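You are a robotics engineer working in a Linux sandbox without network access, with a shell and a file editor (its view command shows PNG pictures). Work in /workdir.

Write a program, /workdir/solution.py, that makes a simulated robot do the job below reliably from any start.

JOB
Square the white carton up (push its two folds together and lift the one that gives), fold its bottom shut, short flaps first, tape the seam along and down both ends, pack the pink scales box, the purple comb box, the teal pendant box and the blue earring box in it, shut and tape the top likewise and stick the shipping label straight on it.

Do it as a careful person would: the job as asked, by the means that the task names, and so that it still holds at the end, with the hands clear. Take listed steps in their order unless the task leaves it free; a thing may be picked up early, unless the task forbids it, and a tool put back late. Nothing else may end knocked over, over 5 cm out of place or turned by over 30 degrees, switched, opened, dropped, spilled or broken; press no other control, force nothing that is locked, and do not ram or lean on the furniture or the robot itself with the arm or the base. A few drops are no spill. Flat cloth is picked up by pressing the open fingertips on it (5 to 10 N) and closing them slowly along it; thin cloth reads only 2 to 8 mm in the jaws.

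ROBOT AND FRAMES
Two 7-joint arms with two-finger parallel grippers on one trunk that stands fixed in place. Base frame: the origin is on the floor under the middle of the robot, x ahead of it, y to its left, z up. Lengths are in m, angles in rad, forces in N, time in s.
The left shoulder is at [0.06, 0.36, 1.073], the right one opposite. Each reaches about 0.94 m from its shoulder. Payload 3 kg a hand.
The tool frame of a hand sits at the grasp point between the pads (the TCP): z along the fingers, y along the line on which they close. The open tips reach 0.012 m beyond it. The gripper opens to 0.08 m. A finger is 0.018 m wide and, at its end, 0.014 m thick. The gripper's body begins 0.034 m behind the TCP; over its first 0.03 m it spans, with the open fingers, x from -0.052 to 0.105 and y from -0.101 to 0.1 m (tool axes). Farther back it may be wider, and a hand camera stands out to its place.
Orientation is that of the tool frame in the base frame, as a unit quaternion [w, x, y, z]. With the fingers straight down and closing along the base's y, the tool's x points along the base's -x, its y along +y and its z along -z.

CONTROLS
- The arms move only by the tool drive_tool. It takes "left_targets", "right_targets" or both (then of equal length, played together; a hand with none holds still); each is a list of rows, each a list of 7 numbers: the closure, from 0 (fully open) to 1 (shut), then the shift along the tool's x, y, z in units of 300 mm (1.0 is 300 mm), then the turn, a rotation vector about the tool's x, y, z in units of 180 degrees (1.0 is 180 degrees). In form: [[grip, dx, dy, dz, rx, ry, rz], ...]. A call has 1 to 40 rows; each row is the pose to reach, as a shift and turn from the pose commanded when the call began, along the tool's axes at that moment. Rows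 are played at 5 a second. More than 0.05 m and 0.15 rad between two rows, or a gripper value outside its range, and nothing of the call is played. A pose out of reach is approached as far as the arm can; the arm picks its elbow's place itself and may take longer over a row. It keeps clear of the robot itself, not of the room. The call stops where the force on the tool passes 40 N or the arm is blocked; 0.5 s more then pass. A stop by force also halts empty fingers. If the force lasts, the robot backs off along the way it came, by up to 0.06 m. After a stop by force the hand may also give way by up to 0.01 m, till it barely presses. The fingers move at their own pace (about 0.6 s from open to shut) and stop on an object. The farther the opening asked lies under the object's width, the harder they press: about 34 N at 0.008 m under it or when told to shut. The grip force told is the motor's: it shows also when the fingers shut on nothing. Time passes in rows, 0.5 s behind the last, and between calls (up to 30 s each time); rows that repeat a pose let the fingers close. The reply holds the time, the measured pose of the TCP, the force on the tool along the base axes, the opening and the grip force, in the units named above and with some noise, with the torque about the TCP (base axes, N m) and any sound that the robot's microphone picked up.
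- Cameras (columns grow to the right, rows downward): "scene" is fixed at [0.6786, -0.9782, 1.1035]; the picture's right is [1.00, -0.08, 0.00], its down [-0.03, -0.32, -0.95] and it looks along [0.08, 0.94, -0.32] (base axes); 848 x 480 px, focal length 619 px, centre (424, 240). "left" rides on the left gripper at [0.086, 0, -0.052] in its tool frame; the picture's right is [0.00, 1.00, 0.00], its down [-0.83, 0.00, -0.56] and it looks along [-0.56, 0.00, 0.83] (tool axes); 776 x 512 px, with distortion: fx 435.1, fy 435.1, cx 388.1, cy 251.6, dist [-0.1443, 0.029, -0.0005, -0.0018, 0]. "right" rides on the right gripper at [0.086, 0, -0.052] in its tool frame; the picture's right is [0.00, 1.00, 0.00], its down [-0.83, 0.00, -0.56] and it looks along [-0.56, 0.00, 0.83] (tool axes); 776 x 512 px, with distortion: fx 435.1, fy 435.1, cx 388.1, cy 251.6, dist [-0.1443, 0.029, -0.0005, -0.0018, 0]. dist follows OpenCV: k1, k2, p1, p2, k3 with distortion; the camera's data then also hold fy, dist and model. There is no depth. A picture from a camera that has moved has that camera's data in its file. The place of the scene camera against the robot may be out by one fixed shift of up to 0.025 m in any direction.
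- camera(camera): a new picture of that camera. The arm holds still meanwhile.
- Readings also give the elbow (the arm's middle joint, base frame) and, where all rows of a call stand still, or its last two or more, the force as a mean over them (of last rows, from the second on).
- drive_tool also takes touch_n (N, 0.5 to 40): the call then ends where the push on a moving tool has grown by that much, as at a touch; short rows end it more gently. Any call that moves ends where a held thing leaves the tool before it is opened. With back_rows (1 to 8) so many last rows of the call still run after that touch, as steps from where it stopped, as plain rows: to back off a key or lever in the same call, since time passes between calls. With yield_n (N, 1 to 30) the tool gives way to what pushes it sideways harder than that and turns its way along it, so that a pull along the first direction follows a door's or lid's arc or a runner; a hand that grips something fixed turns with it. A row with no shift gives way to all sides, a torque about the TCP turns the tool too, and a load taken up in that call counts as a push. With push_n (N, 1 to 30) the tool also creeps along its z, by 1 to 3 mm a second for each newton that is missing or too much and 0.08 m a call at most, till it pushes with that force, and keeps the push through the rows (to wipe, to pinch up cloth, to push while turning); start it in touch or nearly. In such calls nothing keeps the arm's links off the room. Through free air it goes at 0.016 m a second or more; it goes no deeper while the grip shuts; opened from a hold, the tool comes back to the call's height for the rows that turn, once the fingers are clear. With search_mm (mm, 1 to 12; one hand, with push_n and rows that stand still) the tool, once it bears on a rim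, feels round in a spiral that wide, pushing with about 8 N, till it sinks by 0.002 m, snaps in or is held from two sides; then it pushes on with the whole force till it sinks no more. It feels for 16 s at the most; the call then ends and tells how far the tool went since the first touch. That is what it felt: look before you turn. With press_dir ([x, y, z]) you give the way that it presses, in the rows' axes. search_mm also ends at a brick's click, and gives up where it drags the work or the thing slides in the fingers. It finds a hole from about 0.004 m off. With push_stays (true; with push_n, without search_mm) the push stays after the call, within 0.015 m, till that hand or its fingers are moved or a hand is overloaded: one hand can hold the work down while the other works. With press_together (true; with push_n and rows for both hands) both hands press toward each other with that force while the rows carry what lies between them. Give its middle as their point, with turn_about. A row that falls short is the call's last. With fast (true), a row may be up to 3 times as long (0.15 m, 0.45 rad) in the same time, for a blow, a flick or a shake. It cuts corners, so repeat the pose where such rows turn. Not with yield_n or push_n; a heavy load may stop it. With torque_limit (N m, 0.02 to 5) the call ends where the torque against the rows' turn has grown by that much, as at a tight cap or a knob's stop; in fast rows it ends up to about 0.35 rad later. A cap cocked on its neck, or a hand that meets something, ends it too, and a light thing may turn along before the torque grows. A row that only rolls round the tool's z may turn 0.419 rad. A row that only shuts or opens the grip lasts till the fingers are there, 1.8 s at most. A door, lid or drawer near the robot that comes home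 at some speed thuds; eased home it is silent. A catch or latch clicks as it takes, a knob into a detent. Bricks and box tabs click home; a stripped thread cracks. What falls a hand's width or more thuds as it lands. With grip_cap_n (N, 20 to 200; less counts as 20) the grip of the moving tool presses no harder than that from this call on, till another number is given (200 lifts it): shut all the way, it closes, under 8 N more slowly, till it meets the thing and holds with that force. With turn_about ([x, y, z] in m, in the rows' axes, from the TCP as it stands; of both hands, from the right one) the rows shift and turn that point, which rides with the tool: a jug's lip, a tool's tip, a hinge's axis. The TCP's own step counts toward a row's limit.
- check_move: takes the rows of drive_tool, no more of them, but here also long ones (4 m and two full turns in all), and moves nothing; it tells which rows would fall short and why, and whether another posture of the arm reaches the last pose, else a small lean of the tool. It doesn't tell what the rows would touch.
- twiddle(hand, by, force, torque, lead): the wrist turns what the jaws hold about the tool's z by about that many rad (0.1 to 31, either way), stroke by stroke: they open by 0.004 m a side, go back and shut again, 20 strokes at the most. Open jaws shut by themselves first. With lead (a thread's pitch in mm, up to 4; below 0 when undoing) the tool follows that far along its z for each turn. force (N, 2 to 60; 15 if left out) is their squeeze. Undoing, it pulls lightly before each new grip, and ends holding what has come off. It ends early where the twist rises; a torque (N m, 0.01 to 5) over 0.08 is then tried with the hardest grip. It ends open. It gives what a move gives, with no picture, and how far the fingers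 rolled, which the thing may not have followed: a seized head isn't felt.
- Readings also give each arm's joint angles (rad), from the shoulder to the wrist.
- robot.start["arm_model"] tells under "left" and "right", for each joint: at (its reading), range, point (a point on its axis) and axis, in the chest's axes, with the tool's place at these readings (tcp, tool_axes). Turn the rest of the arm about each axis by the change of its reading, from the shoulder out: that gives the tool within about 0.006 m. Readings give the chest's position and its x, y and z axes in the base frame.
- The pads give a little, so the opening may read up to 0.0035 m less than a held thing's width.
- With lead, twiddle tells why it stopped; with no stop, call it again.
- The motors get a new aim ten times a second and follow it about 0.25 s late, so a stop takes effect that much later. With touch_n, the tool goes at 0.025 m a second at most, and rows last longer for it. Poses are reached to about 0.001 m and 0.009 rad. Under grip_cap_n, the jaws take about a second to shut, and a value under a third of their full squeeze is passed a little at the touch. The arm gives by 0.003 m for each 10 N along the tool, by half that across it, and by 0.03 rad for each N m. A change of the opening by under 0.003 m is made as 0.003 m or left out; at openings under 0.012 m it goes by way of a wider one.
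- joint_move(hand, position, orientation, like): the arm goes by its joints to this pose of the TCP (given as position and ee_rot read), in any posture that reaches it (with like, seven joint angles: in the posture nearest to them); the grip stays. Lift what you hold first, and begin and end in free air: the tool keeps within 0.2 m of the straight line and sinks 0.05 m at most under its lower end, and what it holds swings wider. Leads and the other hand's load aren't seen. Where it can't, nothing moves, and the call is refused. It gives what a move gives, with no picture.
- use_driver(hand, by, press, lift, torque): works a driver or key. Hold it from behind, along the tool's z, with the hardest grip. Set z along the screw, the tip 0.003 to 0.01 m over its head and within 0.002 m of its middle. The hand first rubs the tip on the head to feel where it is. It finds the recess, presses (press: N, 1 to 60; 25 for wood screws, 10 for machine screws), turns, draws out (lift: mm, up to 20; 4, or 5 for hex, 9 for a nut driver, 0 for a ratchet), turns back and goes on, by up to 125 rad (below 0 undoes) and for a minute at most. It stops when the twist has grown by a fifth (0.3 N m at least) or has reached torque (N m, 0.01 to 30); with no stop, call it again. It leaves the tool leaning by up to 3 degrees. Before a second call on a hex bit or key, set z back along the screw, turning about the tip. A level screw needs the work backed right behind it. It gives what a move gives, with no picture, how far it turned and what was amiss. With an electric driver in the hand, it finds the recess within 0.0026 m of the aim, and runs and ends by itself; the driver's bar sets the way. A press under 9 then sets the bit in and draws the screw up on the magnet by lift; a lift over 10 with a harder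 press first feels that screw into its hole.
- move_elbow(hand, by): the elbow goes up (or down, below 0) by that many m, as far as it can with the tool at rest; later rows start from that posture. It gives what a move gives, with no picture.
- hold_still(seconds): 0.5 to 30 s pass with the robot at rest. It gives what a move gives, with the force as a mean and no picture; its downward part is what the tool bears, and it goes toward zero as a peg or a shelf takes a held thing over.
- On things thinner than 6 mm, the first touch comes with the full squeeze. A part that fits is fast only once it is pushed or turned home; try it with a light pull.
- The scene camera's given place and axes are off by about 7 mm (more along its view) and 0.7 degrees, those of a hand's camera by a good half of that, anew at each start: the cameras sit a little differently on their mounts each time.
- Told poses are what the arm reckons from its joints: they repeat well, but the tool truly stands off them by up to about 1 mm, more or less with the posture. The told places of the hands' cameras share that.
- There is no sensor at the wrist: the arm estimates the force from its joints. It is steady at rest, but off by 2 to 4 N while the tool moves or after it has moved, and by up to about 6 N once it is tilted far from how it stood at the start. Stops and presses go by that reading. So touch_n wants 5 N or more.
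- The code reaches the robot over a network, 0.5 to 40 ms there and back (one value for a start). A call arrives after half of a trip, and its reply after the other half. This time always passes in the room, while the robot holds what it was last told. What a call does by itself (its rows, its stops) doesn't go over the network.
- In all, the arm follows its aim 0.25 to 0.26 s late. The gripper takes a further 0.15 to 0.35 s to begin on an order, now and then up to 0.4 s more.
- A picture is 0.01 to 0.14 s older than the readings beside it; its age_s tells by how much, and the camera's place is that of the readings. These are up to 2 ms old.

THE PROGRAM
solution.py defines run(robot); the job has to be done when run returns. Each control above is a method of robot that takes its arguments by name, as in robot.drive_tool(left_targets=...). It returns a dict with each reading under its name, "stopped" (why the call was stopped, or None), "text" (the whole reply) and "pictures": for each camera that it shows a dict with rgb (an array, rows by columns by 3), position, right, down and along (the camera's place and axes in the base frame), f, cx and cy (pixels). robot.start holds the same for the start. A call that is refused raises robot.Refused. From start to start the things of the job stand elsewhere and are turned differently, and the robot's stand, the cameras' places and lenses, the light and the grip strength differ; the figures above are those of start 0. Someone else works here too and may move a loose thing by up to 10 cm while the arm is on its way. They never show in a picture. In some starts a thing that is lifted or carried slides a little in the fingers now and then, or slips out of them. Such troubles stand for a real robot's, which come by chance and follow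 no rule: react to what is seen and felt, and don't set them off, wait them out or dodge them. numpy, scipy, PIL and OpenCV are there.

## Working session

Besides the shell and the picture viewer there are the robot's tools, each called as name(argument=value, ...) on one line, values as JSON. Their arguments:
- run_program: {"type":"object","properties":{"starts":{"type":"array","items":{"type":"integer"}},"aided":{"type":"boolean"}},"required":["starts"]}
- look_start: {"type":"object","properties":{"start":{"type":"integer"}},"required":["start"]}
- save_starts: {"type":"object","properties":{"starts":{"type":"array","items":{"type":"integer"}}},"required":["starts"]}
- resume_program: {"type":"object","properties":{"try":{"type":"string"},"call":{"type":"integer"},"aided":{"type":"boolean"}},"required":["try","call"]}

Start 0 reads:
t: 0.0
left_position: [0.546, 0.174, 1.0227]
left_ee_rot: [-0.001, 0.0, 1.0, 0.0]
left_contact_force: [0.0, 0.0, 0.0]
left_wrist_torque: [0.0, 0.0, 0.0]
left_grip_width: 0.08
left_grip_force: 0.1
left_joint angles: [0.264, -0.026, 0.101, 2.231, 0.003, 0.937, 0.363]
left_elbow: [0.1289, 0.3331, 1.391]
right_position: [0.509, -0.2417, 1.0413]
right_ee_rot: [0.001, 0.0, 1.0, 0.0]
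right_contact_force: [0.0, 0.0, 0.0]
right_wrist_torque: [0.0, 0.0, 0.0]
right_grip_width: 0.08
right_grip_force: 0.1
right_joint angles: [0.134, -0.215, 0.119, 2.391, 0.031, 0.963, 0.234]
right_elbow: [0.0709, -0.349, 1.3991]
chest position: [-0.0001, -0.0, 1.0731]
chest axes: [[1.0, -0.0004, 0.0], [0.0004, 1.0, 0.0], [0.0, 0.0, 1.0]]
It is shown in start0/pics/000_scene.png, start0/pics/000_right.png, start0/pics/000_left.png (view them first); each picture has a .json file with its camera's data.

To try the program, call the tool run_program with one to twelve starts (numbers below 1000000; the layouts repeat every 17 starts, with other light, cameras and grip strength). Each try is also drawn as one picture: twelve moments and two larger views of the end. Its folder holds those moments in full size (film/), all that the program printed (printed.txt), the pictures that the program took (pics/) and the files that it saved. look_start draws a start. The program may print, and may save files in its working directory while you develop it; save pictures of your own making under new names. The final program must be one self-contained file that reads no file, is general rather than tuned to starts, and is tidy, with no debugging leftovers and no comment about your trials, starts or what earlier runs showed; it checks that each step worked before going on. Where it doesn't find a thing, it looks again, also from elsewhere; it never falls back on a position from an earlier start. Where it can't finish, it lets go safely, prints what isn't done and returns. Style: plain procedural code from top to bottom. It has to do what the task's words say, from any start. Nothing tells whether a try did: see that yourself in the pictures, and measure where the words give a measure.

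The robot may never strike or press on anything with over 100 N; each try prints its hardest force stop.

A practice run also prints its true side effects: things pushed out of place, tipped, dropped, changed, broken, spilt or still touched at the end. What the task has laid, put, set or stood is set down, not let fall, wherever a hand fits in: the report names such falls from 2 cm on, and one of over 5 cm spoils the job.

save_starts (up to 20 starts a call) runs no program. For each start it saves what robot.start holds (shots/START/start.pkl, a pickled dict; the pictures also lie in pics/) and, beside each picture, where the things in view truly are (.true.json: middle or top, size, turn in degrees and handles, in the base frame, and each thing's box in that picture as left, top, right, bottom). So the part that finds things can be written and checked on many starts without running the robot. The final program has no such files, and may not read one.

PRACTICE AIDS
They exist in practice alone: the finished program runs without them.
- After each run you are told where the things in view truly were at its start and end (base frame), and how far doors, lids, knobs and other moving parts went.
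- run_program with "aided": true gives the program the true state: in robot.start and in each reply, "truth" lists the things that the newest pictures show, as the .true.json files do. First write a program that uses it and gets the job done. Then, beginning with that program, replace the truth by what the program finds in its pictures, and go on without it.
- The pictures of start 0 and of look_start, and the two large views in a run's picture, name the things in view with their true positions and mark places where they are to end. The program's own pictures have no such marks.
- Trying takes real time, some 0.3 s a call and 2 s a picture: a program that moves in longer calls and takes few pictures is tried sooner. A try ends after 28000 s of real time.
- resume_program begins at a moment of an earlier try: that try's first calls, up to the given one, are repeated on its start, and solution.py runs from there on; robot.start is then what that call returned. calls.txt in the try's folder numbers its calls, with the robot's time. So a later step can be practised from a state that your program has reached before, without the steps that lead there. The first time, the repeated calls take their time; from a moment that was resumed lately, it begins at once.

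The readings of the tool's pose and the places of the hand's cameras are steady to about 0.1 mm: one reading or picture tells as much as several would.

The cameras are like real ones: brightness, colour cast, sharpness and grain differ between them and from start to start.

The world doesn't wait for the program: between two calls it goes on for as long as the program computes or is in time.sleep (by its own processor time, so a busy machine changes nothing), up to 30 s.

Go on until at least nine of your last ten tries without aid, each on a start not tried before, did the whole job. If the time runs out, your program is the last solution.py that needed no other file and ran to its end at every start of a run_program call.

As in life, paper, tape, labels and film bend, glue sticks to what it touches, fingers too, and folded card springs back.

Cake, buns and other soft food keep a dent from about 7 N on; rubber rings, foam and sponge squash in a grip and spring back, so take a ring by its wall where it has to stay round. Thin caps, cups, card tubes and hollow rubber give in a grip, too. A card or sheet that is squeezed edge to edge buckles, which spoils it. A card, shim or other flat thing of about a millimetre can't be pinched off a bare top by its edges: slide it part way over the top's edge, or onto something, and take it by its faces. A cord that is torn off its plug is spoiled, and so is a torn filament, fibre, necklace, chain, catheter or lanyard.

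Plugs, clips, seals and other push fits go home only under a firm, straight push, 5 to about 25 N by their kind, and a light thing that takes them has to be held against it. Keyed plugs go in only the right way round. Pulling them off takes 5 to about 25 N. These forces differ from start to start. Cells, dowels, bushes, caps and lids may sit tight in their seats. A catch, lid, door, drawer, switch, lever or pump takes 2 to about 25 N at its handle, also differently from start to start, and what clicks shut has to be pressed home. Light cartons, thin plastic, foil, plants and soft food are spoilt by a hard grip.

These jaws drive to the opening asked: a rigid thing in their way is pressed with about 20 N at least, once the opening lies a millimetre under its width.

```bash
cd /workdir; ls -laR . | head -50; for f in start0/pics/*.json; do echo $f; cat $f; echo; done; nproc; free -g; python3 -c "import cv2,scipy,numpy;print(cv2.__version__,scipy.__version__,numpy.__version__)"
```

```text
.:
total 16
drwxr-xr-x  4 agent agent 4096 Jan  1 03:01 .
drwxr-xr-x 22 root  root  4096 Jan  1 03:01 ..
drwxr-xr-x  2 agent agent 4096 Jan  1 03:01 pics
drwxr-xr-x  3 agent agent 4096 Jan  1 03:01 start0

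./pics:
total 8
drwxr-xr-x 2 agent agent 4096 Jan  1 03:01 .
drwxr-xr-x 4 agent agent 4096 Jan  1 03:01 ..

./start0:
total 12
drwxr-xr-x 3 agent agent 4096 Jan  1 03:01 .
drwxr-xr-x 4 agent agent 4096 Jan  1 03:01 ..
drwxr-xr-x 2 agent agent 4096 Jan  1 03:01 pics

./start0/pics:
total 1616
drwxr-xr-x 2 agent agent   4096 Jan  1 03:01 .
drwxr-xr-x 3 agent agent   4096 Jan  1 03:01 ..
-rw-r--r-- 1 agent agent    274 Jan  1  1970 000_left.json
-rw-r--r-- 1 agent agent 588575 Jan  1  1970 000_left.png
-rw-r--r-- 1 agent agent    275 Jan  1  1970 000_right.json
-rw-r--r-- 1 agent agent 505834 Jan  1  1970 000_right.png
-rw-r--r-- 1 agent agent    199 Jan  1  1970 000_scene.json
-rw-r--r-- 1 agent agent 534509 Jan  1  1970 000_scene.png
start0/pics/000_left.json
{"position": [0.4601, 0.1742, 1.0752], "right": [-0.0013, 1.0, 0.0016], "down": [0.8271, 0.0002, 0.5621], "along": [0.5621, 0.0021, -0.8271], "f": 435.1, "cx": 388.1, "cy": 251.6, "fy": 435.1, "dist": [-0.1443, 0.029, -0.0005, -0.0018, 0], "model": "radial", "age_s": 0.129}
start0/pics/000_right.json
{"position": [0.4224, -0.242, 1.0931], "right": [-0.0004, 1.0, 0.0015], "down": [0.8255, -0.0006, 0.5644], "along": [0.5644, 0.0015, -0.8255], "f": 435.1, "cx": 388.1, "cy": 251.6, "fy": 435.1, "dist": [-0.1443, 0.029, -0.0005, -0.0018, 0], "model": "radial", "age_s": 0.117}
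start0/pics/000_scene.json
{"position": [0.6786, -0.9782, 1.1035], "right": [0.9968, -0.0801, 0.0], "down": [-0.0257, -0.3199, -0.9471], "along": [0.0758, 0.9441, -0.3209], "f": 619.1, "cx": 424.0, "cy": 240.0, "age_s": 0.123}
2
               total        used        free      shared  buff/cache   available
Mem:               3           0           3           0           0           3
Swap:              0           0           0
4.12.0 1.16.1 2.3.5
```

View /workdir/start0/pics/000_scene.png

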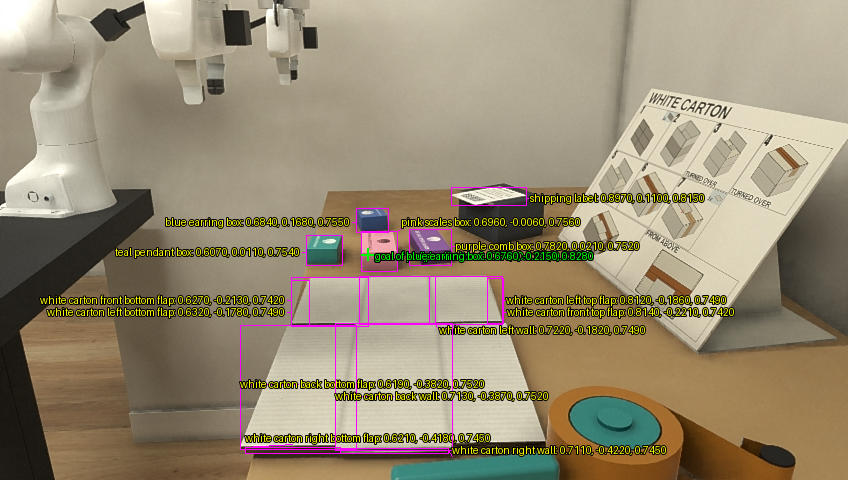

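View /workdir/start0/pics/000_right.png

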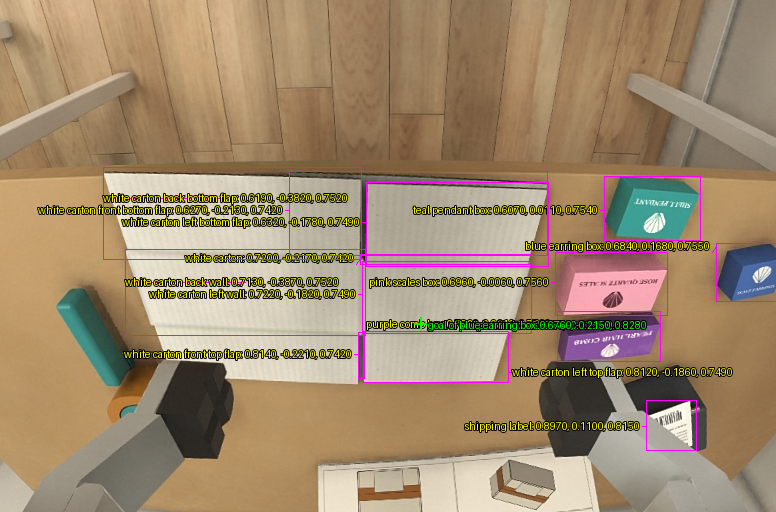

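View /workdir/start0/pics/000_left.png

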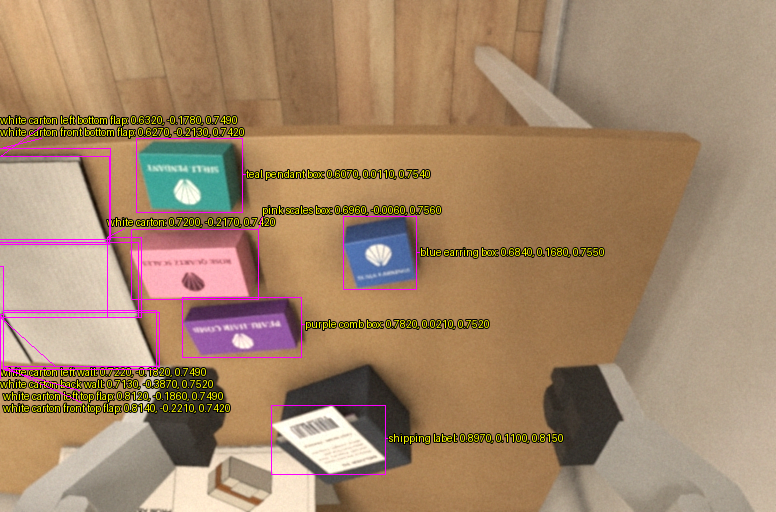

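save_starts(starts=[0,1,2,3,4,5,6,7,8,9,10,11,12,13,14,15,16])

```text
shots/0: start.pkl, pics/000_scene.true.json, pics/000_right.true.json, pics/000_left.true.json
shots/1: start.pkl, pics/000_scene.true.json, pics/000_right.true.json, pics/000_left.true.json
shots/2: start.pkl, pics/000_scene.true.json, pics/000_right.true.json, pics/000_left.true.json
shots/3: start.pkl, pics/000_scene.true.json, pics/000_right.true.json, pics/000_left.true.json
shots/4: start.pkl, pics/000_scene.true.json, pics/000_right.true.json, pics/000_left.true.json
shots/5: start.pkl, pics/000_scene.true.json, pics/000_right.true.json, pics/000_left.true.json
shots/6: start.pkl, pics/000_scene.true.json, pics/000_right.true.json, pics/000_left.true.json
shots/7: start.pkl, pics/000_scene.true.json, pics/000_right.true.json, pics/000_left.true.json
shots/8: start.pkl, pics/000_scene.true.json, pics/000_right.true.json, pics/000_left.true.json
shots/9: start.pkl, pics/000_scene.true.json, pics/000_right.true.json, pics/000_left.true.json
shots/10: start.pkl, pics/000_scene.true.json, pics/000_right.true.json, pics/000_left.true.json
shots/11: start.pkl, pics/000_scene.true.json, pics/000_right.true.json, pics/000_left.true.json
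shots/12: start.pkl, pics/000_scene.true.json, pics/000_right.true.json, pics/000_left.true.json
shots/13: start.pkl, pics/000_scene.true.json, pics/000_right.true.json, pics/000_left.true.json
shots/14: start.pkl, pics/000_scene.true.json, pics/000_right.true.json, pics/000_left.true.json
shots/15: start.pkl, pics/000_scene.true.json, pics/000_right.true.json, pics/000_left.true.json
shots/16: start.pkl, pics/000_scene.true.json, pics/000_right.true.json, pics/000_left.true.json
```

```bash
cd /workdir; ls shots/0/pics; python3 -c "
import json,pickle
for c in ['scene','right','left']:
    d=json.load(open(f'shots/0/pics/000_{c}.true.json'))
    print(c)
    for t in (d if isinstance(d,list) else d.items()): print(t)
s=pickle.load(open('shots/0/start.pkl','rb'))
for k,v in s.items():
    if k!='pictures': print(k,':',v)
print({k:list(v.keys()) for k,v in s['pictures'].items()})
"
```

```text
000_left.json
000_left.png
000_left.true.json
000_right.json
000_right.png
000_right.true.json
000_scene.json
000_scene.png
000_scene.true.json
scene
('time_s', 0.0)
('things', [{'name': 'white carton', 'centre': [0.72, -0.217, 0.742], 'size': [0.24, 0.101, 0.004], 'yaw': -93.0, 'tilt': 0, 'foot_top_z': [0.74, 0.743]}, {'name': 'pink scales box', 'centre': [0.696, -0.006, 0.756], 'size': [0.1, 0.055, 0.032], 'yaw': -88.0, 'tilt': 0, 'foot_top_z': [0.74, 0.772], 'box': [361, 231, 397, 271]}, {'name': 'white carton inside', 'top': [0.676, -0.215, 0.828], 'size': [0.228, 0.158], 'yaw': -93.0}, {'name': 'purple comb box', 'centre': [0.782, 0.021, 0.752], 'size': [0.11, 0.05, 0.024], 'yaw': -83.0, 'tilt': 0, 'foot_top_z': [0.74, 0.764], 'box': [409, 229, 451, 265]}, {'name': 'teal pendant box', 'centre': [0.607, 0.011, 0.754], 'size': [0.07, 0.05, 0.028], 'yaw': -93.0, 'tilt': 0, 'foot_top_z':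 [0.74, 0.768], 'box': [306, 235, 342, 265]}, {'name': 'blue earring box', 'centre': [0.684, 0.168, 0.755], 'size': [0.055, 0.05, 0.03], 'yaw': 101.0, 'tilt': 0, 'foot_top_z': [0.74, 0.77], 'box': [356, 208, 388, 232]}, {'name': 'shipping label', 'centre': [0.897, 0.11, 0.815], 'size': [0.076, 0.114, 0.0], 'yaw': -62.0, 'tilt': 0, 'foot_top_z': [0.814, 0.816], 'box': [451, 187, 526, 205]}, {'name': 'white carton front bottom flap', 'centre': [0.627, -0.213, 0.742], 'handles': [[0.594, -0.172, 0.742]], 'moves': 'turns', 'axis': [0.05, 1.0, 0.0], 'pivot': [0.67, -0.215, 0.742], 'now': 0.0, 'shut_open': [90.0, 0.0], 'box': [291, 280, 309, 326]}, {'name': 'white carton left bottom flap', 'centre': [0.632, -0.178, 0.749], 'handles': [[0.596, -0.203, 0.75]], 'moves': 'turns', 'axis': [-0.05, -1.0, 0.03], 'pivot': [0.675, -0.18, 0.749], 'now': 0.0, 'shut_open': [90.0, 0.0], 'box': [291, 277, 368, 326]}, {'name': 'white carton back bottom flap', 'centre': [0.619, -0.382, 0.752], 'handles': [[0.582, -0.42, 0.752]], 'moves': 'turns', 'axis': [-0.05, -1.0, 0.0], 'pivot': [0.662, -0.384, 0.752], 'now': 0.0, 'shut_open': [90.0, 0.0], 'box': [240, 325, 356, 449]}, {'name': 'white carton right bottom flap', 'centre': [0.621, -0.418, 0.745], 'handles': [[0.588, -0.389, 0.744]], 'moves': 'turns', 'axis': [0.05, 1.0, -0.03], 'pivot': [0.664, -0.42, 0.745], 'now': -0.0, 'shut_open': [90.0, 0.0], 'box': [245, 447, 340, 453]}, {'name': 'white carton left wall', 'centre': [0.722, -0.182, 0.749], 'moves': 'turns', 'axis': [-1.0, 0.05, 0.0], 'pivot': [0.718, -0.267, 0.75], 'now': 2.0, 'shut_open': [90.0, 0.0], 'box': [359, 276, 435, 324]}, {'name': 'white carton back wall', 'centre': [0.713, -0.387, 0.752], 'moves': 'turns', 'axis': [-1.0, 0.05, 0.0], 'pivot': [0.707, -0.507, 0.75], 'now': 178.0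, 'shut_open': [90.0, 0.0], 'box': [335, 323, 452, 450]}, {'name': 'white carton right wall', 'centre': [0.711, -0.422, 0.745], 'moves': 'turns', 'axis': [-1.0, 0.05, 0.0], 'pivot': [0.715, -0.337, 0.743], 'now': 2.0, 'shut_open': [90.0, 0.0], 'box': [340, 448, 448, 453]}, {'name': 'white carton left top flap', 'centre': [0.812, -0.186, 0.749], 'handles': [[0.847, -0.188, 0.749]], 'moves': 'turns', 'axis': [0.05, 1.0, -0.03], 'pivot': [0.769, -0.184, 0.749], 'now': 0.0, 'shut_open': [90.0, 0.0], 'box': [429, 276, 502, 324]}, {'name': 'white carton front top flap', 'centre': [0.814, -0.221, 0.742], 'handles': [[0.849, -0.223, 0.742]], 'moves': 'turns', 'axis': [-0.05, -1.0, 0.0], 'pivot': [0.771, -0.219, 0.742], 'now': 0.0, 'shut_open': [90.0, 0.0], 'box': [487, 278, 503, 323]}])
right
('time_s', 0.0)
('things', [{'name': 'white carton', 'centre': [0.72, -0.217, 0.742], 'size': [0.24, 0.101, 0.004], 'yaw': -93.0, 'tilt': 0, 'foot_top_z': [0.74, 0.743], 'box': [360, 254, 531, 264]}, {'name': 'pink scales box', 'centre': [0.696, -0.006, 0.756], 'size': [0.1, 0.055, 0.032], 'yaw': -88.0, 'tilt': 0, 'foot_top_z': [0.74, 0.772], 'box': [555, 252, 667, 315]}, {'name': 'white carton inside', 'top': [0.676, -0.215, 0.828], 'size': [0.228, 0.158], 'yaw': -93.0}, {'name': 'purple comb box', 'centre': [0.782, 0.021, 0.752], 'size': [0.11, 0.05, 0.024], 'yaw': -83.0, 'tilt': 0, 'foot_top_z': [0.74, 0.764], 'box': [557, 311, 660, 361]}, {'name': 'teal pendant box', 'centre': [0.607, 0.011, 0.754], 'size': [0.07, 0.05, 0.028], 'yaw': -93.0, 'tilt': 0, 'foot_top_z': [0.74, 0.768], 'box': [604, 176, 700, 240]}, {'name': 'blue earring box', 'centre': [0.684, 0.168, 0.755], 'size': [0.055, 0.05, 0.03], 'yaw': 101.0, 'tilt': 0, 'foot_top_z': [0.74, 0.77], 'box': [716, 243, 788, 301]}, {'name':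 'shipping label', 'centre': [0.897, 0.11, 0.815], 'size': [0.076, 0.114, 0.0], 'yaw': -62.0, 'tilt': 0, 'foot_top_z': [0.814, 0.816], 'box': [646, 400, 696, 450]}, {'name': 'white carton front bottom flap', 'centre': [0.627, -0.213, 0.742], 'handles': [[0.594, -0.172, 0.742]], 'moves': 'turns', 'axis': [0.05, 1.0, 0.0], 'pivot': [0.67, -0.215, 0.742], 'now': 0.0, 'shut_open': [90.0, 0.0], 'box': [289, 171, 547, 255]}, {'name': 'white carton left bottom flap', 'centre': [0.632, -0.178, 0.749], 'handles': [[0.596, -0.203, 0.75]], 'moves': 'turns', 'axis': [-0.05, -1.0, 0.03], 'pivot': [0.675, -0.18, 0.749], 'now': 0.0, 'shut_open': [90.0, 0.0], 'box': [366, 182, 548, 266]}, {'name': 'white carton back bottom flap', 'centre': [0.619, -0.382, 0.752], 'handles': [[0.582, -0.42, 0.752]], 'moves': 'turns', 'axis': [-0.05, -1.0, 0.0], 'pivot': [0.662, -0.384, 0.752], 'now': 0.0, 'shut_open': [90.0, 0.0], 'box': [103, 167, 361, 259]}, {'name': 'white carton right bottom flap', 'centre': [0.621, -0.418, 0.745], 'handles': [[0.588, -0.389, 0.744]], 'moves': 'turns', 'axis': [0.05, 1.0, -0.03], 'pivot': [0.664, -0.42, 0.745], 'now': -0.0, 'shut_open': [90.0, 0.0]}, {'name': 'white carton left wall', 'centre': [0.722, -0.182, 0.749], 'moves': 'turns', 'axis': [-1.0, 0.05, 0.0], 'pivot': [0.718, -0.267, 0.75], 'now': 2.0, 'shut_open': [90.0, 0.0], 'box': [362, 261, 531, 333]}, {'name': 'white carton back wall', 'centre': [0.713, -0.387, 0.752], 'moves': 'turns', 'axis': [-1.0, 0.05, 0.0], 'pivot': [0.707, -0.507, 0.75], 'now': 178.0, 'shut_open': [90.0, 0.0], 'box': [125, 249, 365, 335]}, {'name': 'white carton right wall', 'centre': [0.711, -0.422, 0.745], 'moves': 'turns', 'axis': [-1.0, 0.05, 0.0], 'pivot': [0.715, -0.337, 0.743], 'now': 2.0, 'shut_open': [90.0, 0.0]}, {'name': 'white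 carton left top flap', 'centre': [0.812, -0.186, 0.749], 'handles': [[0.847, -0.188, 0.749]], 'moves': 'turns', 'axis': [0.05, 1.0, -0.03], 'pivot': [0.769, -0.184, 0.749], 'now': 0.0, 'shut_open': [90.0, 0.0], 'box': [363, 331, 508, 382]}, {'name': 'white carton front top flap', 'centre': [0.814, -0.221, 0.742], 'handles': [[0.849, -0.223, 0.742]], 'moves': 'turns', 'axis': [-0.05, -1.0, 0.0], 'pivot': [0.771, -0.219, 0.742], 'now': 0.0, 'shut_open': [90.0, 0.0], 'box': [358, 332, 364, 378]}])
left
('time_s', 0.0)
('things', [{'name': 'white carton', 'centre': [0.72, -0.217, 0.742], 'size': [0.24, 0.101, 0.004], 'yaw': -93.0, 'tilt': 0, 'foot_top_z': [0.74, 0.743], 'box': [107, 237, 141, 317]}, {'name': 'pink scales box', 'centre': [0.696, -0.006, 0.756], 'size': [0.1, 0.055, 0.032], 'yaw': -88.0, 'tilt': 0, 'foot_top_z': [0.74, 0.772], 'box': [131, 229, 258, 299]}, {'name': 'white carton inside', 'top': [0.676, -0.215, 0.828], 'size': [0.228, 0.158], 'yaw': -93.0}, {'name': 'purple comb box', 'centre': [0.782, 0.021, 0.752], 'size': [0.11, 0.05, 0.024], 'yaw': -83.0, 'tilt': 0, 'foot_top_z': [0.74, 0.764], 'box': [182, 297, 301, 357]}, {'name': 'teal pendant box', 'centre': [0.607, 0.011, 0.754], 'size': [0.07, 0.05, 0.028], 'yaw': -93.0, 'tilt': 0, 'foot_top_z': [0.74, 0.768], 'box': [136, 138, 242, 212]}, {'name': 'blue earring box', 'centre': [0.684, 0.168, 0.755], 'size': [0.055, 0.05, 0.03], 'yaw': 101.0, 'tilt': 0, 'foot_top_z': [0.74, 0.77], 'box': [343, 216, 416, 289]}, {'name': 'shipping label', 'centre': [0.897, 0.11, 0.815], 'size': [0.076, 0.114, 0.0], 'yaw': -62.0, 'tilt': 0, 'foot_top_z': [0.814, 0.816], 'box': [271, 405, 385, 474]}, {'name': 'white carton front bottom flap', 'centre': [0.627, -0.213, 0.742], 'handles': [[0.594, -0.172, 0.742]], 'moves':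 'turns', 'axis': [0.05, 1.0, 0.0], 'pivot': [0.67, -0.215, 0.742], 'now': 0.0, 'shut_open': [90.0, 0.0], 'box': [-27, 148, 110, 239]}, {'name': 'white carton left bottom flap', 'centre': [0.632, -0.178, 0.749], 'handles': [[0.596, -0.203, 0.75]], 'moves': 'turns', 'axis': [-0.05, -1.0, 0.03], 'pivot': [0.675, -0.18, 0.749], 'now': 0.0, 'shut_open': [90.0, 0.0], 'box': [-27, 156, 109, 244]}, {'name': 'white carton back bottom flap', 'centre': [0.619, -0.382, 0.752], 'handles': [[0.582, -0.42, 0.752]], 'moves': 'turns', 'axis': [-0.05, -1.0, 0.0], 'pivot': [0.662, -0.384, 0.752], 'now': 0.0, 'shut_open': [90.0, 0.0]}, {'name': 'white carton right bottom flap', 'centre': [0.621, -0.418, 0.745], 'handles': [[0.588, -0.389, 0.744]], 'moves': 'turns', 'axis': [0.05, 1.0, -0.03], 'pivot': [0.664, -0.42, 0.745], 'now': -0.0, 'shut_open': [90.0, 0.0]}, {'name': 'white carton left wall', 'centre': [0.722, -0.182, 0.749], 'moves': 'turns', 'axis': [-1.0, 0.05, 0.0], 'pivot': [0.718, -0.267, 0.75], 'now': 2.0, 'shut_open': [90.0, 0.0], 'box': [-27, 242, 138, 317]}, {'name': 'white carton back wall', 'centre': [0.713, -0.387, 0.752], 'moves': 'turns', 'axis': [-1.0, 0.05, 0.0], 'pivot': [0.707, -0.507, 0.75], 'now': 178.0, 'shut_open': [90.0, 0.0], 'box': [-27, 266, 3, 314]}, {'name': 'white carton right wall', 'centre': [0.711, -0.422, 0.745], 'moves': 'turns', 'axis': [-1.0, 0.05, 0.0], 'pivot': [0.715, -0.337, 0.743], 'now': 2.0, 'shut_open': [90.0, 0.0]}, {'name': 'white carton left top flap', 'centre': [0.812, -0.186, 0.749], 'handles': [[0.847, -0.188, 0.749]], 'moves': 'turns', 'axis': [0.05, 1.0, -0.03], 'pivot': [0.769, -0.184, 0.749], 'now': 0.0, 'shut_open': [90.0, 0.0], 'box': [3, 310, 156, 369]}, {'name': 'white carton front top flap', 'centre': [0.814, -0.221, 0.742],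 'handles': [[0.849, -0.223, 0.742]], 'moves': 'turns', 'axis': [-0.05, -1.0, 0.0], 'pivot': [0.771, -0.219, 0.742], 'now': 0.0, 'shut_open': [90.0, 0.0], 'box': [3, 312, 159, 366]}])
stopped : None
text : t: 0.0
left_position: [0.546, 0.174, 1.0227]
left_ee_rot: [-0.001, 0.0, 1.0, 0.0]
left_contact_force: [0.0, 0.0, 0.0]
left_wrist_torque: [0.0, 0.0, 0.0]
left_grip_width: 0.08
left_grip_force: 0.1
left_joint angles: [0.264, -0.026, 0.101, 2.231, 0.003, 0.937, 0.363]
left_elbow: [0.1289, 0.3331, 1.391]
right_position: [0.509, -0.2417, 1.0413]
right_ee_rot: [0.001, 0.0, 1.0, 0.0]
right_contact_force: [0.0, 0.0, 0.0]
right_wrist_torque: [0.0, 0.0, 0.0]
right_grip_width: 0.08
right_grip_force: 0.1
right_joint angles: [0.134, -0.215, 0.119, 2.391, 0.031, 0.963, 0.234]
right_elbow: [0.0709, -0.349, 1.3991]
chest position: [-0.0001, -0.0, 1.0731]
chest axes: [[1.0, -0.0004, 0.0], [0.0004, 1.0, 0.0], [0.0, 0.0, 1.0]]
t : 0.0
left_position : [0.546, 0.174, 1.0227]
left_ee_rot : [-0.001, 0.0, 1.0, 0.0]
left_contact_force : [0.0, 0.0, 0.0]
left_wrist_torque : [0.0, 0.0, 0.0]
left_grip_width : 0.08
left_grip_force : 0.1
left_joint angles : [0.264, -0.026, 0.101, 2.231, 0.003, 0.937, 0.363]
left_elbow : [0.1289, 0.3331, 1.391]
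right_position : [0.509, -0.2417, 1.0413]
right_ee_rot : [0.001, 0.0, 1.0, 0.0]
right_contact_force : [0.0, 0.0, 0.0]
right_wrist_torque : [0.0, 0.0, 0.0]
right_grip_width : 0.08
right_grip_force : 0.1
right_joint angles : [0.134, -0.215, 0.119, 2.391, 0.031, 0.963, 0.234]
right_elbow : [0.0709, -0.349, 1.3991]
chest position : [-0.0001, -0.0, 1.0731]
chest axes : [[1.0, -0.0004, 0.0], [0.0004, 1.0, 0.0], [0.0, 0.0, 1.0]]
arm_model : {'left': {'at': [0.26389, -0.02583, 0.10071, 2.2314, 0.00384, 0.93759, 0.36303], 'range': [[-2.86234, 2.86234], [-1.72788, 1.72788], [-2.86234, 2.86234], [0.10472, 3.03687], [-2.86234, 2.86234], [-0.57596, 3.12414], [-3.64774, 2.07694]], 'point': [[0.06, 0.36, 0.0], [0.06, 0.36, 0.0], [0.0521, 0.3621, 0.3159], [0.1292, 0.3327, 0.318], [0.4639, 0.2054, 0.1567], [0.4639, 0.2054, 0.1567], [0.546, 0.1743, 0.0496]], 'axis': [[0.0, 0.0, -1.0], [0.2608, 0.9654, 0.0], [0.0249, -0.0067, -0.9997], [0.3565, 0.9343, 0.0026], [-0.7528, 0.2856, 0.593], [0.3544, 0.9351, -0.0005], [0.0017, -0.0001, 1.0]], 'slides': [False, False, False, False, False, False, False], 'tcp': [0.5458, 0.1743, -0.0504], 'tool_axes': [[-1.0, -0.0008, 0.0017], [-0.0008, 1.0, 0.0001], [-0.0017, 0.0001, -1.0]]}, 'right': {'at': [0.13509, -0.21502, 0.11938, 2.39058, 0.03089, 0.96377, 0.23387], 'range': [[-2.86234, 2.86234], [-1.72788, 1.72788], [-2.86234, 2.86234], [0.10472, 3.03687], [-2.86234, 2.86234], [-0.57596, 3.12414], [-3.64774, 2.07694]], 'point': [[0.06, -0.36, 0.0], [0.06, -0.36, 0.0], [-0.0068, -0.3691, 0.3087], [0.0712, -0.3486, 0.3262], [0.4233, -0.262, 0.1752], [0.4233, -0.262, 0.1752], [0.509, -0.2416, 0.0683]], 'axis': [[0.0, 0.0, 1.0], [-0.1346, 0.9909, 0.0], [-0.2114, -0.0287, 0.977], [-0.2489, 0.9682, -0.0254], [0.7995, 0.1906, -0.5697], [-0.2319, 0.9727, -0.0001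], [0.0009, 0.0001, -1.0]], 'slides': [False, False, False, False, False, False, False], 'tcp': [0.5091, -0.2416, -0.0317], 'tool_axes': [[-1.0, -0.0002, -0.0009], [-0.0002, 1.0, 0.0001], [0.0009, 0.0001, -1.0]]}}
{'scene': ['position', 'right', 'down', 'along', 'f', 'cx', 'cy', 'age_s', 'rgb'], 'right': ['position', 'right', 'down', 'along', 'f', 'cx', 'cy', 'fy', 'dist', 'model', 'age_s', 'rgb'], 'left': ['position', 'right', 'down', 'along', 'f', 'cx', 'cy', 'fy', 'dist', 'model', 'age_s', 'rgb']}
```

View /workdir/shots/0/pics/000_scene.png

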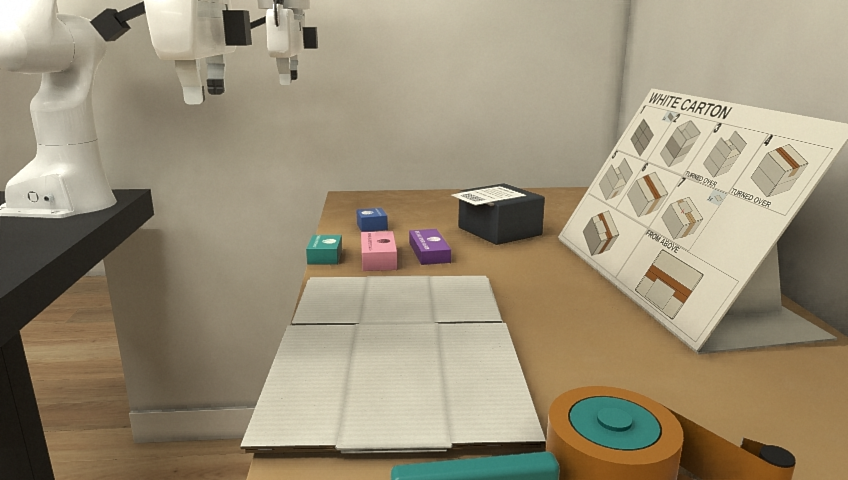

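```bash
cd /workdir; mkdir -p dev; python3 -c "
from PIL import Image
for cam in ['scene','right','left']:
  for part,(a,b) in enumerate([(0,9),(9,17)]):
    ims=[Image.open(f'shots/{i}/pics/000_{cam}.png') for i in range(a,b)]
    w,h=ims[0].size
    w2,h2=int(w*.75),int(h*.75)
    M=Image.new('RGB',(w2*3,h2*3))
    for k,im in enumerate(ims): M.paste(im.resize((w2,h2)),((k%3)*w2,(k//3)*h2))
    M.save(f'dev/m_{cam}{part}.jpg',quality=88)
"
python3 -c "
import json,pickle
for i in range(17):
    s=pickle.load(open(f'/workdir/shots/{i}/start.pkl','rb'))
    T={}
    for c in ['scene','right','left']:
        for t in json.load(open(f'/workdir/shots/{i}/pics/000_{c}.true.json'))['things']: T[t['name']]=t
    print(i,'chest',s['chest position'],'scene',s['pictures']['scene']['position'],s['left_position'],s['right_position'])
    for n,t in T.items():
        if 'moves' in t: continue
        print('   ',n,t.get('centre',t.get('top')),t['size'],t['yaw'])
" | head -90
```

```text
0 chest [-0.0001, -0.0, 1.0731] scene [ 0.6786 -0.9782  1.1035] [0.546, 0.174, 1.0227] [0.509, -0.2417, 1.0413]
    white carton [0.72, -0.217, 0.742] [0.24, 0.101, 0.004] -93.0
    pink scales box [0.696, -0.006, 0.756] [0.1, 0.055, 0.032] -88.0
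    white carton inside [0.676, -0.215, 0.828] [0.228, 0.158] -93.0
    purple comb box [0.782, 0.021, 0.752] [0.11, 0.05, 0.024] -83.0
    teal pendant box [0.607, 0.011, 0.754] [0.07, 0.05, 0.028] -93.0
    blue earring box [0.684, 0.168, 0.755] [0.055, 0.05, 0.03] 101.0
    shipping label [0.897, 0.11, 0.815] [0.076, 0.114, 0.0] -62.0
1 chest [-0.0001, -0.0001, 1.073] scene [ 0.0389 -1.0459  1.2381] [0.5496, 0.2512, 1.0032] [0.642, -0.2491, 1.0038]
    white carton [0.72, -0.195, 0.742] [0.24, 0.101, 0.004] -86.0
    pink scales box [0.758, 0.228, 0.756] [0.1, 0.055, 0.032] -58.0
    white carton inside [0.676, -0.198, 0.828] [0.228, 0.158] -86.0
    purple comb box [0.76, 0.058, 0.752] [0.11, 0.05, 0.024] -134.0
    teal pendant box [0.657, 0.129, 0.754] [0.07, 0.05, 0.028] 80.0
    blue earring box [0.901, 0.206, 0.755] [0.055, 0.05, 0.03] -23.0
    shipping label [0.899, 0.033, 0.815] [0.076, 0.114, 0.0] -85.0
2 chest [0.0001, -0.0001, 1.0728] scene [ 0.1243 -0.7918  1.1146] [0.5955, 0.2796, 0.9773] [0.6195, -0.2869, 0.9873]
    white carton [0.714, -0.199, 0.742] [0.24, 0.101, 0.004] -104.0
    pink scales box [0.788, 0.205, 0.756] [0.1, 0.055, 0.032] 79.0
    white carton inside [0.671, -0.188, 0.828] [0.228, 0.158] -104.0
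    purple comb box [0.601, 0.095, 0.752] [0.11, 0.05, 0.024] 98.0
    teal pendant box [0.62, 0.264, 0.754] [0.07, 0.05, 0.028] -76.0
    blue earring box [0.693, 0.162, 0.755] [0.055, 0.05, 0.03] 74.0
    shipping label [0.824, 0.056, 0.815] [0.076, 0.114, 0.0] -85.0
3 chest [0.0002, 0.0001, 1.073] scene [ 0.2687 -0.7045  1.1834] [0.5073, 0.2256, 1.0821] [0.6167, -0.1364, 1.0042]
    white carton [0.704, -0.068, 0.742] [0.24, 0.101, 0.004] -77.0
    pink scales box [0.656, 0.133, 0.756] [0.1, 0.055, 0.032] 73.0
    white carton inside [0.66, -0.078, 0.828] [0.228, 0.158] -77.0
    purple comb box [0.778, 0.173, 0.752] [0.11, 0.05, 0.024] -70.0
    teal pendant box [0.65, 0.256, 0.754] [0.07, 0.05, 0.028] -80.0
    blue earring box [0.846, 0.347, 0.755] [0.055, 0.05, 0.03] -12.0
    shipping label [0.893, 0.134, 0.815] [0.076, 0.114, 0.0] -108.0
4 chest [-0.0001, -0.0002, 1.0729] scene [ 0.3284 -1.1055  1.3173] [0.496, 0.2377, 1.0807] [0.576, -0.1826, 1.0379]
    white carton [0.699, -0.071, 0.742] [0.24, 0.101, 0.004] -70.0
    pink scales box [0.737, 0.233, 0.756] [0.1, 0.055, 0.032] 157.0
    white carton inside [0.657, -0.087, 0.828] [0.228, 0.158] -70.0
    purple comb box [0.665, 0.41, 0.752] [0.11, 0.05, 0.024] 21.0
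    teal pendant box [0.621, 0.277, 0.754] [0.07, 0.05, 0.028] 9.0
    blue earring box [0.86, 0.366, 0.755] [0.055, 0.05, 0.03] -175.0
    shipping label [0.881, 0.157, 0.815] [0.076, 0.114, 0.0] -95.0
5 chest [0.0001, 0.0, 1.0729] scene [ 0.0743 -0.622   1.0473] [0.4929, 0.1927, 1.0161] [0.6539, -0.1633, 1.0558]
    white carton [0.673, -0.078, 0.742] [0.24, 0.101, 0.004] -73.0
    pink scales box [0.608, 0.122, 0.756] [0.1, 0.055, 0.032] -85.0
    white carton inside [0.63, -0.091, 0.828] [0.228, 0.158] -73.0
    purple comb box [0.728, 0.158, 0.752] [0.11, 0.05, 0.024] 64.0
    teal pendant box [0.654, 0.281, 0.754] [0.07, 0.05, 0.028] -78.0
    blue earring box [0.829, 0.331, 0.755] [0.055, 0.05, 0.03] 131.0
    shipping label [0.876, 0.142, 0.815] [0.076, 0.114, 0.0] -112.0
6 chest [-0.0, -0.0001, 1.0728] scene [ 0.3363 -0.8926  1.0793] [0.5753, 0.2289, 0.9776] [0.545, -0.2821, 1.0145]
    white carton [0.716, -0.161, 0.742] [0.24, 0.101, 0.004] -72.0
    pink scales box [0.587, 0.134, 0.756] [0.1, 0.055, 0.032] -123.0
    white carton inside [0.673, -0.175, 0.828] [0.228, 0.158] -72.0
    purple comb box [0.715, 0.101, 0.752] [0.11, 0.05, 0.024] -136.0
    teal pendant box [0.576, 0.246, 0.754] [0.07, 0.05, 0.028] 39.0
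    blue earring box [0.77, 0.283, 0.755] [0.055, 0.05, 0.03] 155.0
    shipping label [0.85, 0.099, 0.815] [0.076, 0.114, 0.0] -79.0
    label feeder [0.876, 0.104, 0.777] [0.12, 0.118, 0.075] -79.0
7 chest [0.0002, 0.0, 1.073] scene [ 0.4024 -1.228   1.1458] [0.6019, 0.198, 1.0634] [0.5404, -0.1734, 1.0833]
    white carton [0.71, -0.138, 0.742] [0.24, 0.101, 0.004] -79.0
    pink scales box [0.647, 0.144, 0.756] [0.1, 0.055, 0.032] -103.0
    white carton inside [0.666, -0.146, 0.828] [0.228, 0.158] -79.0
    purple comb box [0.769, 0.084, 0.752] [0.11, 0.05, 0.024] -65.0
    teal pendant box [0.753, 0.347, 0.754] [0.07, 0.05, 0.028] 76.0
    blue earring box [0.705, 0.254, 0.755] [0.055, 0.05, 0.03] 120.0
    shipping label [0.875, 0.089, 0.815] [0.076, 0.114, 0.0] -85.0
    label feeder [0.901, 0.092, 0.777] [0.12, 0.118, 0.075] -85.0
8 chest [0.0, 0.0001, 1.073] scene [ 0.0795 -1.5363  1.2545] [0.6258, 0.1885, 1.0212] [0.4814, -0.1926, 1.0853]
    white carton [0.718, -0.184, 0.742] [0.24, 0.101, 0.004] -95.0
    pink scales box [0.653, 0.148, 0.756] [0.1, 0.055, 0.032] -100.0
    white carton inside [0.673, -0.18, 0.828] [0.228, 0.158] -95.0
    purple comb box [0.625, 0.032, 0.752] [0.11, 0.05, 0.024] 15.0
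    teal pendant box [0.729, 0.29, 0.754] [0.07, 0.05, 0.028] 44.0
    blue earring box [0.768, 0.16, 0.755] [0.055, 0.05, 0.03] -94.0
    shipping label [0.75, 0.044, 0.815] [0.076, 0.114, 0.0] -97.0
    label feeder [0.775, 0.041, 0.777] [0.12, 0.118, 0.075] -97.0
9 chest [-0.0001, 0.0001, 1.0728] scene [ 0.2338 -0.7376  1.1216] [0.5497, 0.2916, 1.0302] [0.54, -0.1744, 1.0131]
    white carton [0.725, -0.065, 0.742] [0.24, 0.101, 0.004] -90.0
    pink scales box [0.586, 0.123, 0.756] [0.1, 0.055, 0.032] 176.0
    white carton inside [0.68, -0.065, 0.828] [0.228, 0.158] -90.0
    purple comb box [0.718, 0.169, 0.752] [0.11, 0.05, 0.024] 80.0
    teal pendant box [0.59, 0.364, 0.754] [0.07, 0.05, 0.028] -85.0
    blue earring box [0.723, 0.354, 0.755] [0.055, 0.05, 0.03] 147.0
    shipping label [0.83, 0.17, 0.815] [0.076, 0.114, 0.0] -90.0
10 chest [-0.0, -0.0001, 1.073] scene [ 0.1076 -0.6977  1.0704] [0.6155, 0.2, 0.9811] [0.436, -0.2817, 1.0499]
    white carton [0.725, -0.201, 0.742] [0.24, 0.101, 0.004] -94.0
    pink scales box [0.605, 0.047, 0.756] [0.1, 0.055, 0.032] -87.0
    white carton inside [0.681, -0.198, 0.828] [0.228, 0.158] -94.0
    purple comb box [0.713, 0.068, 0.752] [0.11, 0.05, 0.024] 89.0
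    teal pendant box [0.66, 0.181, 0.754] [0.07, 0.05, 0.028] -173.0
    blue earring box [0.76, 0.23, 0.755] [0.055, 0.05, 0.03] 73.0Exception ignored on flushing sys.stdout:
BrokenPipeError: [Errno 32] Broken pipe
```

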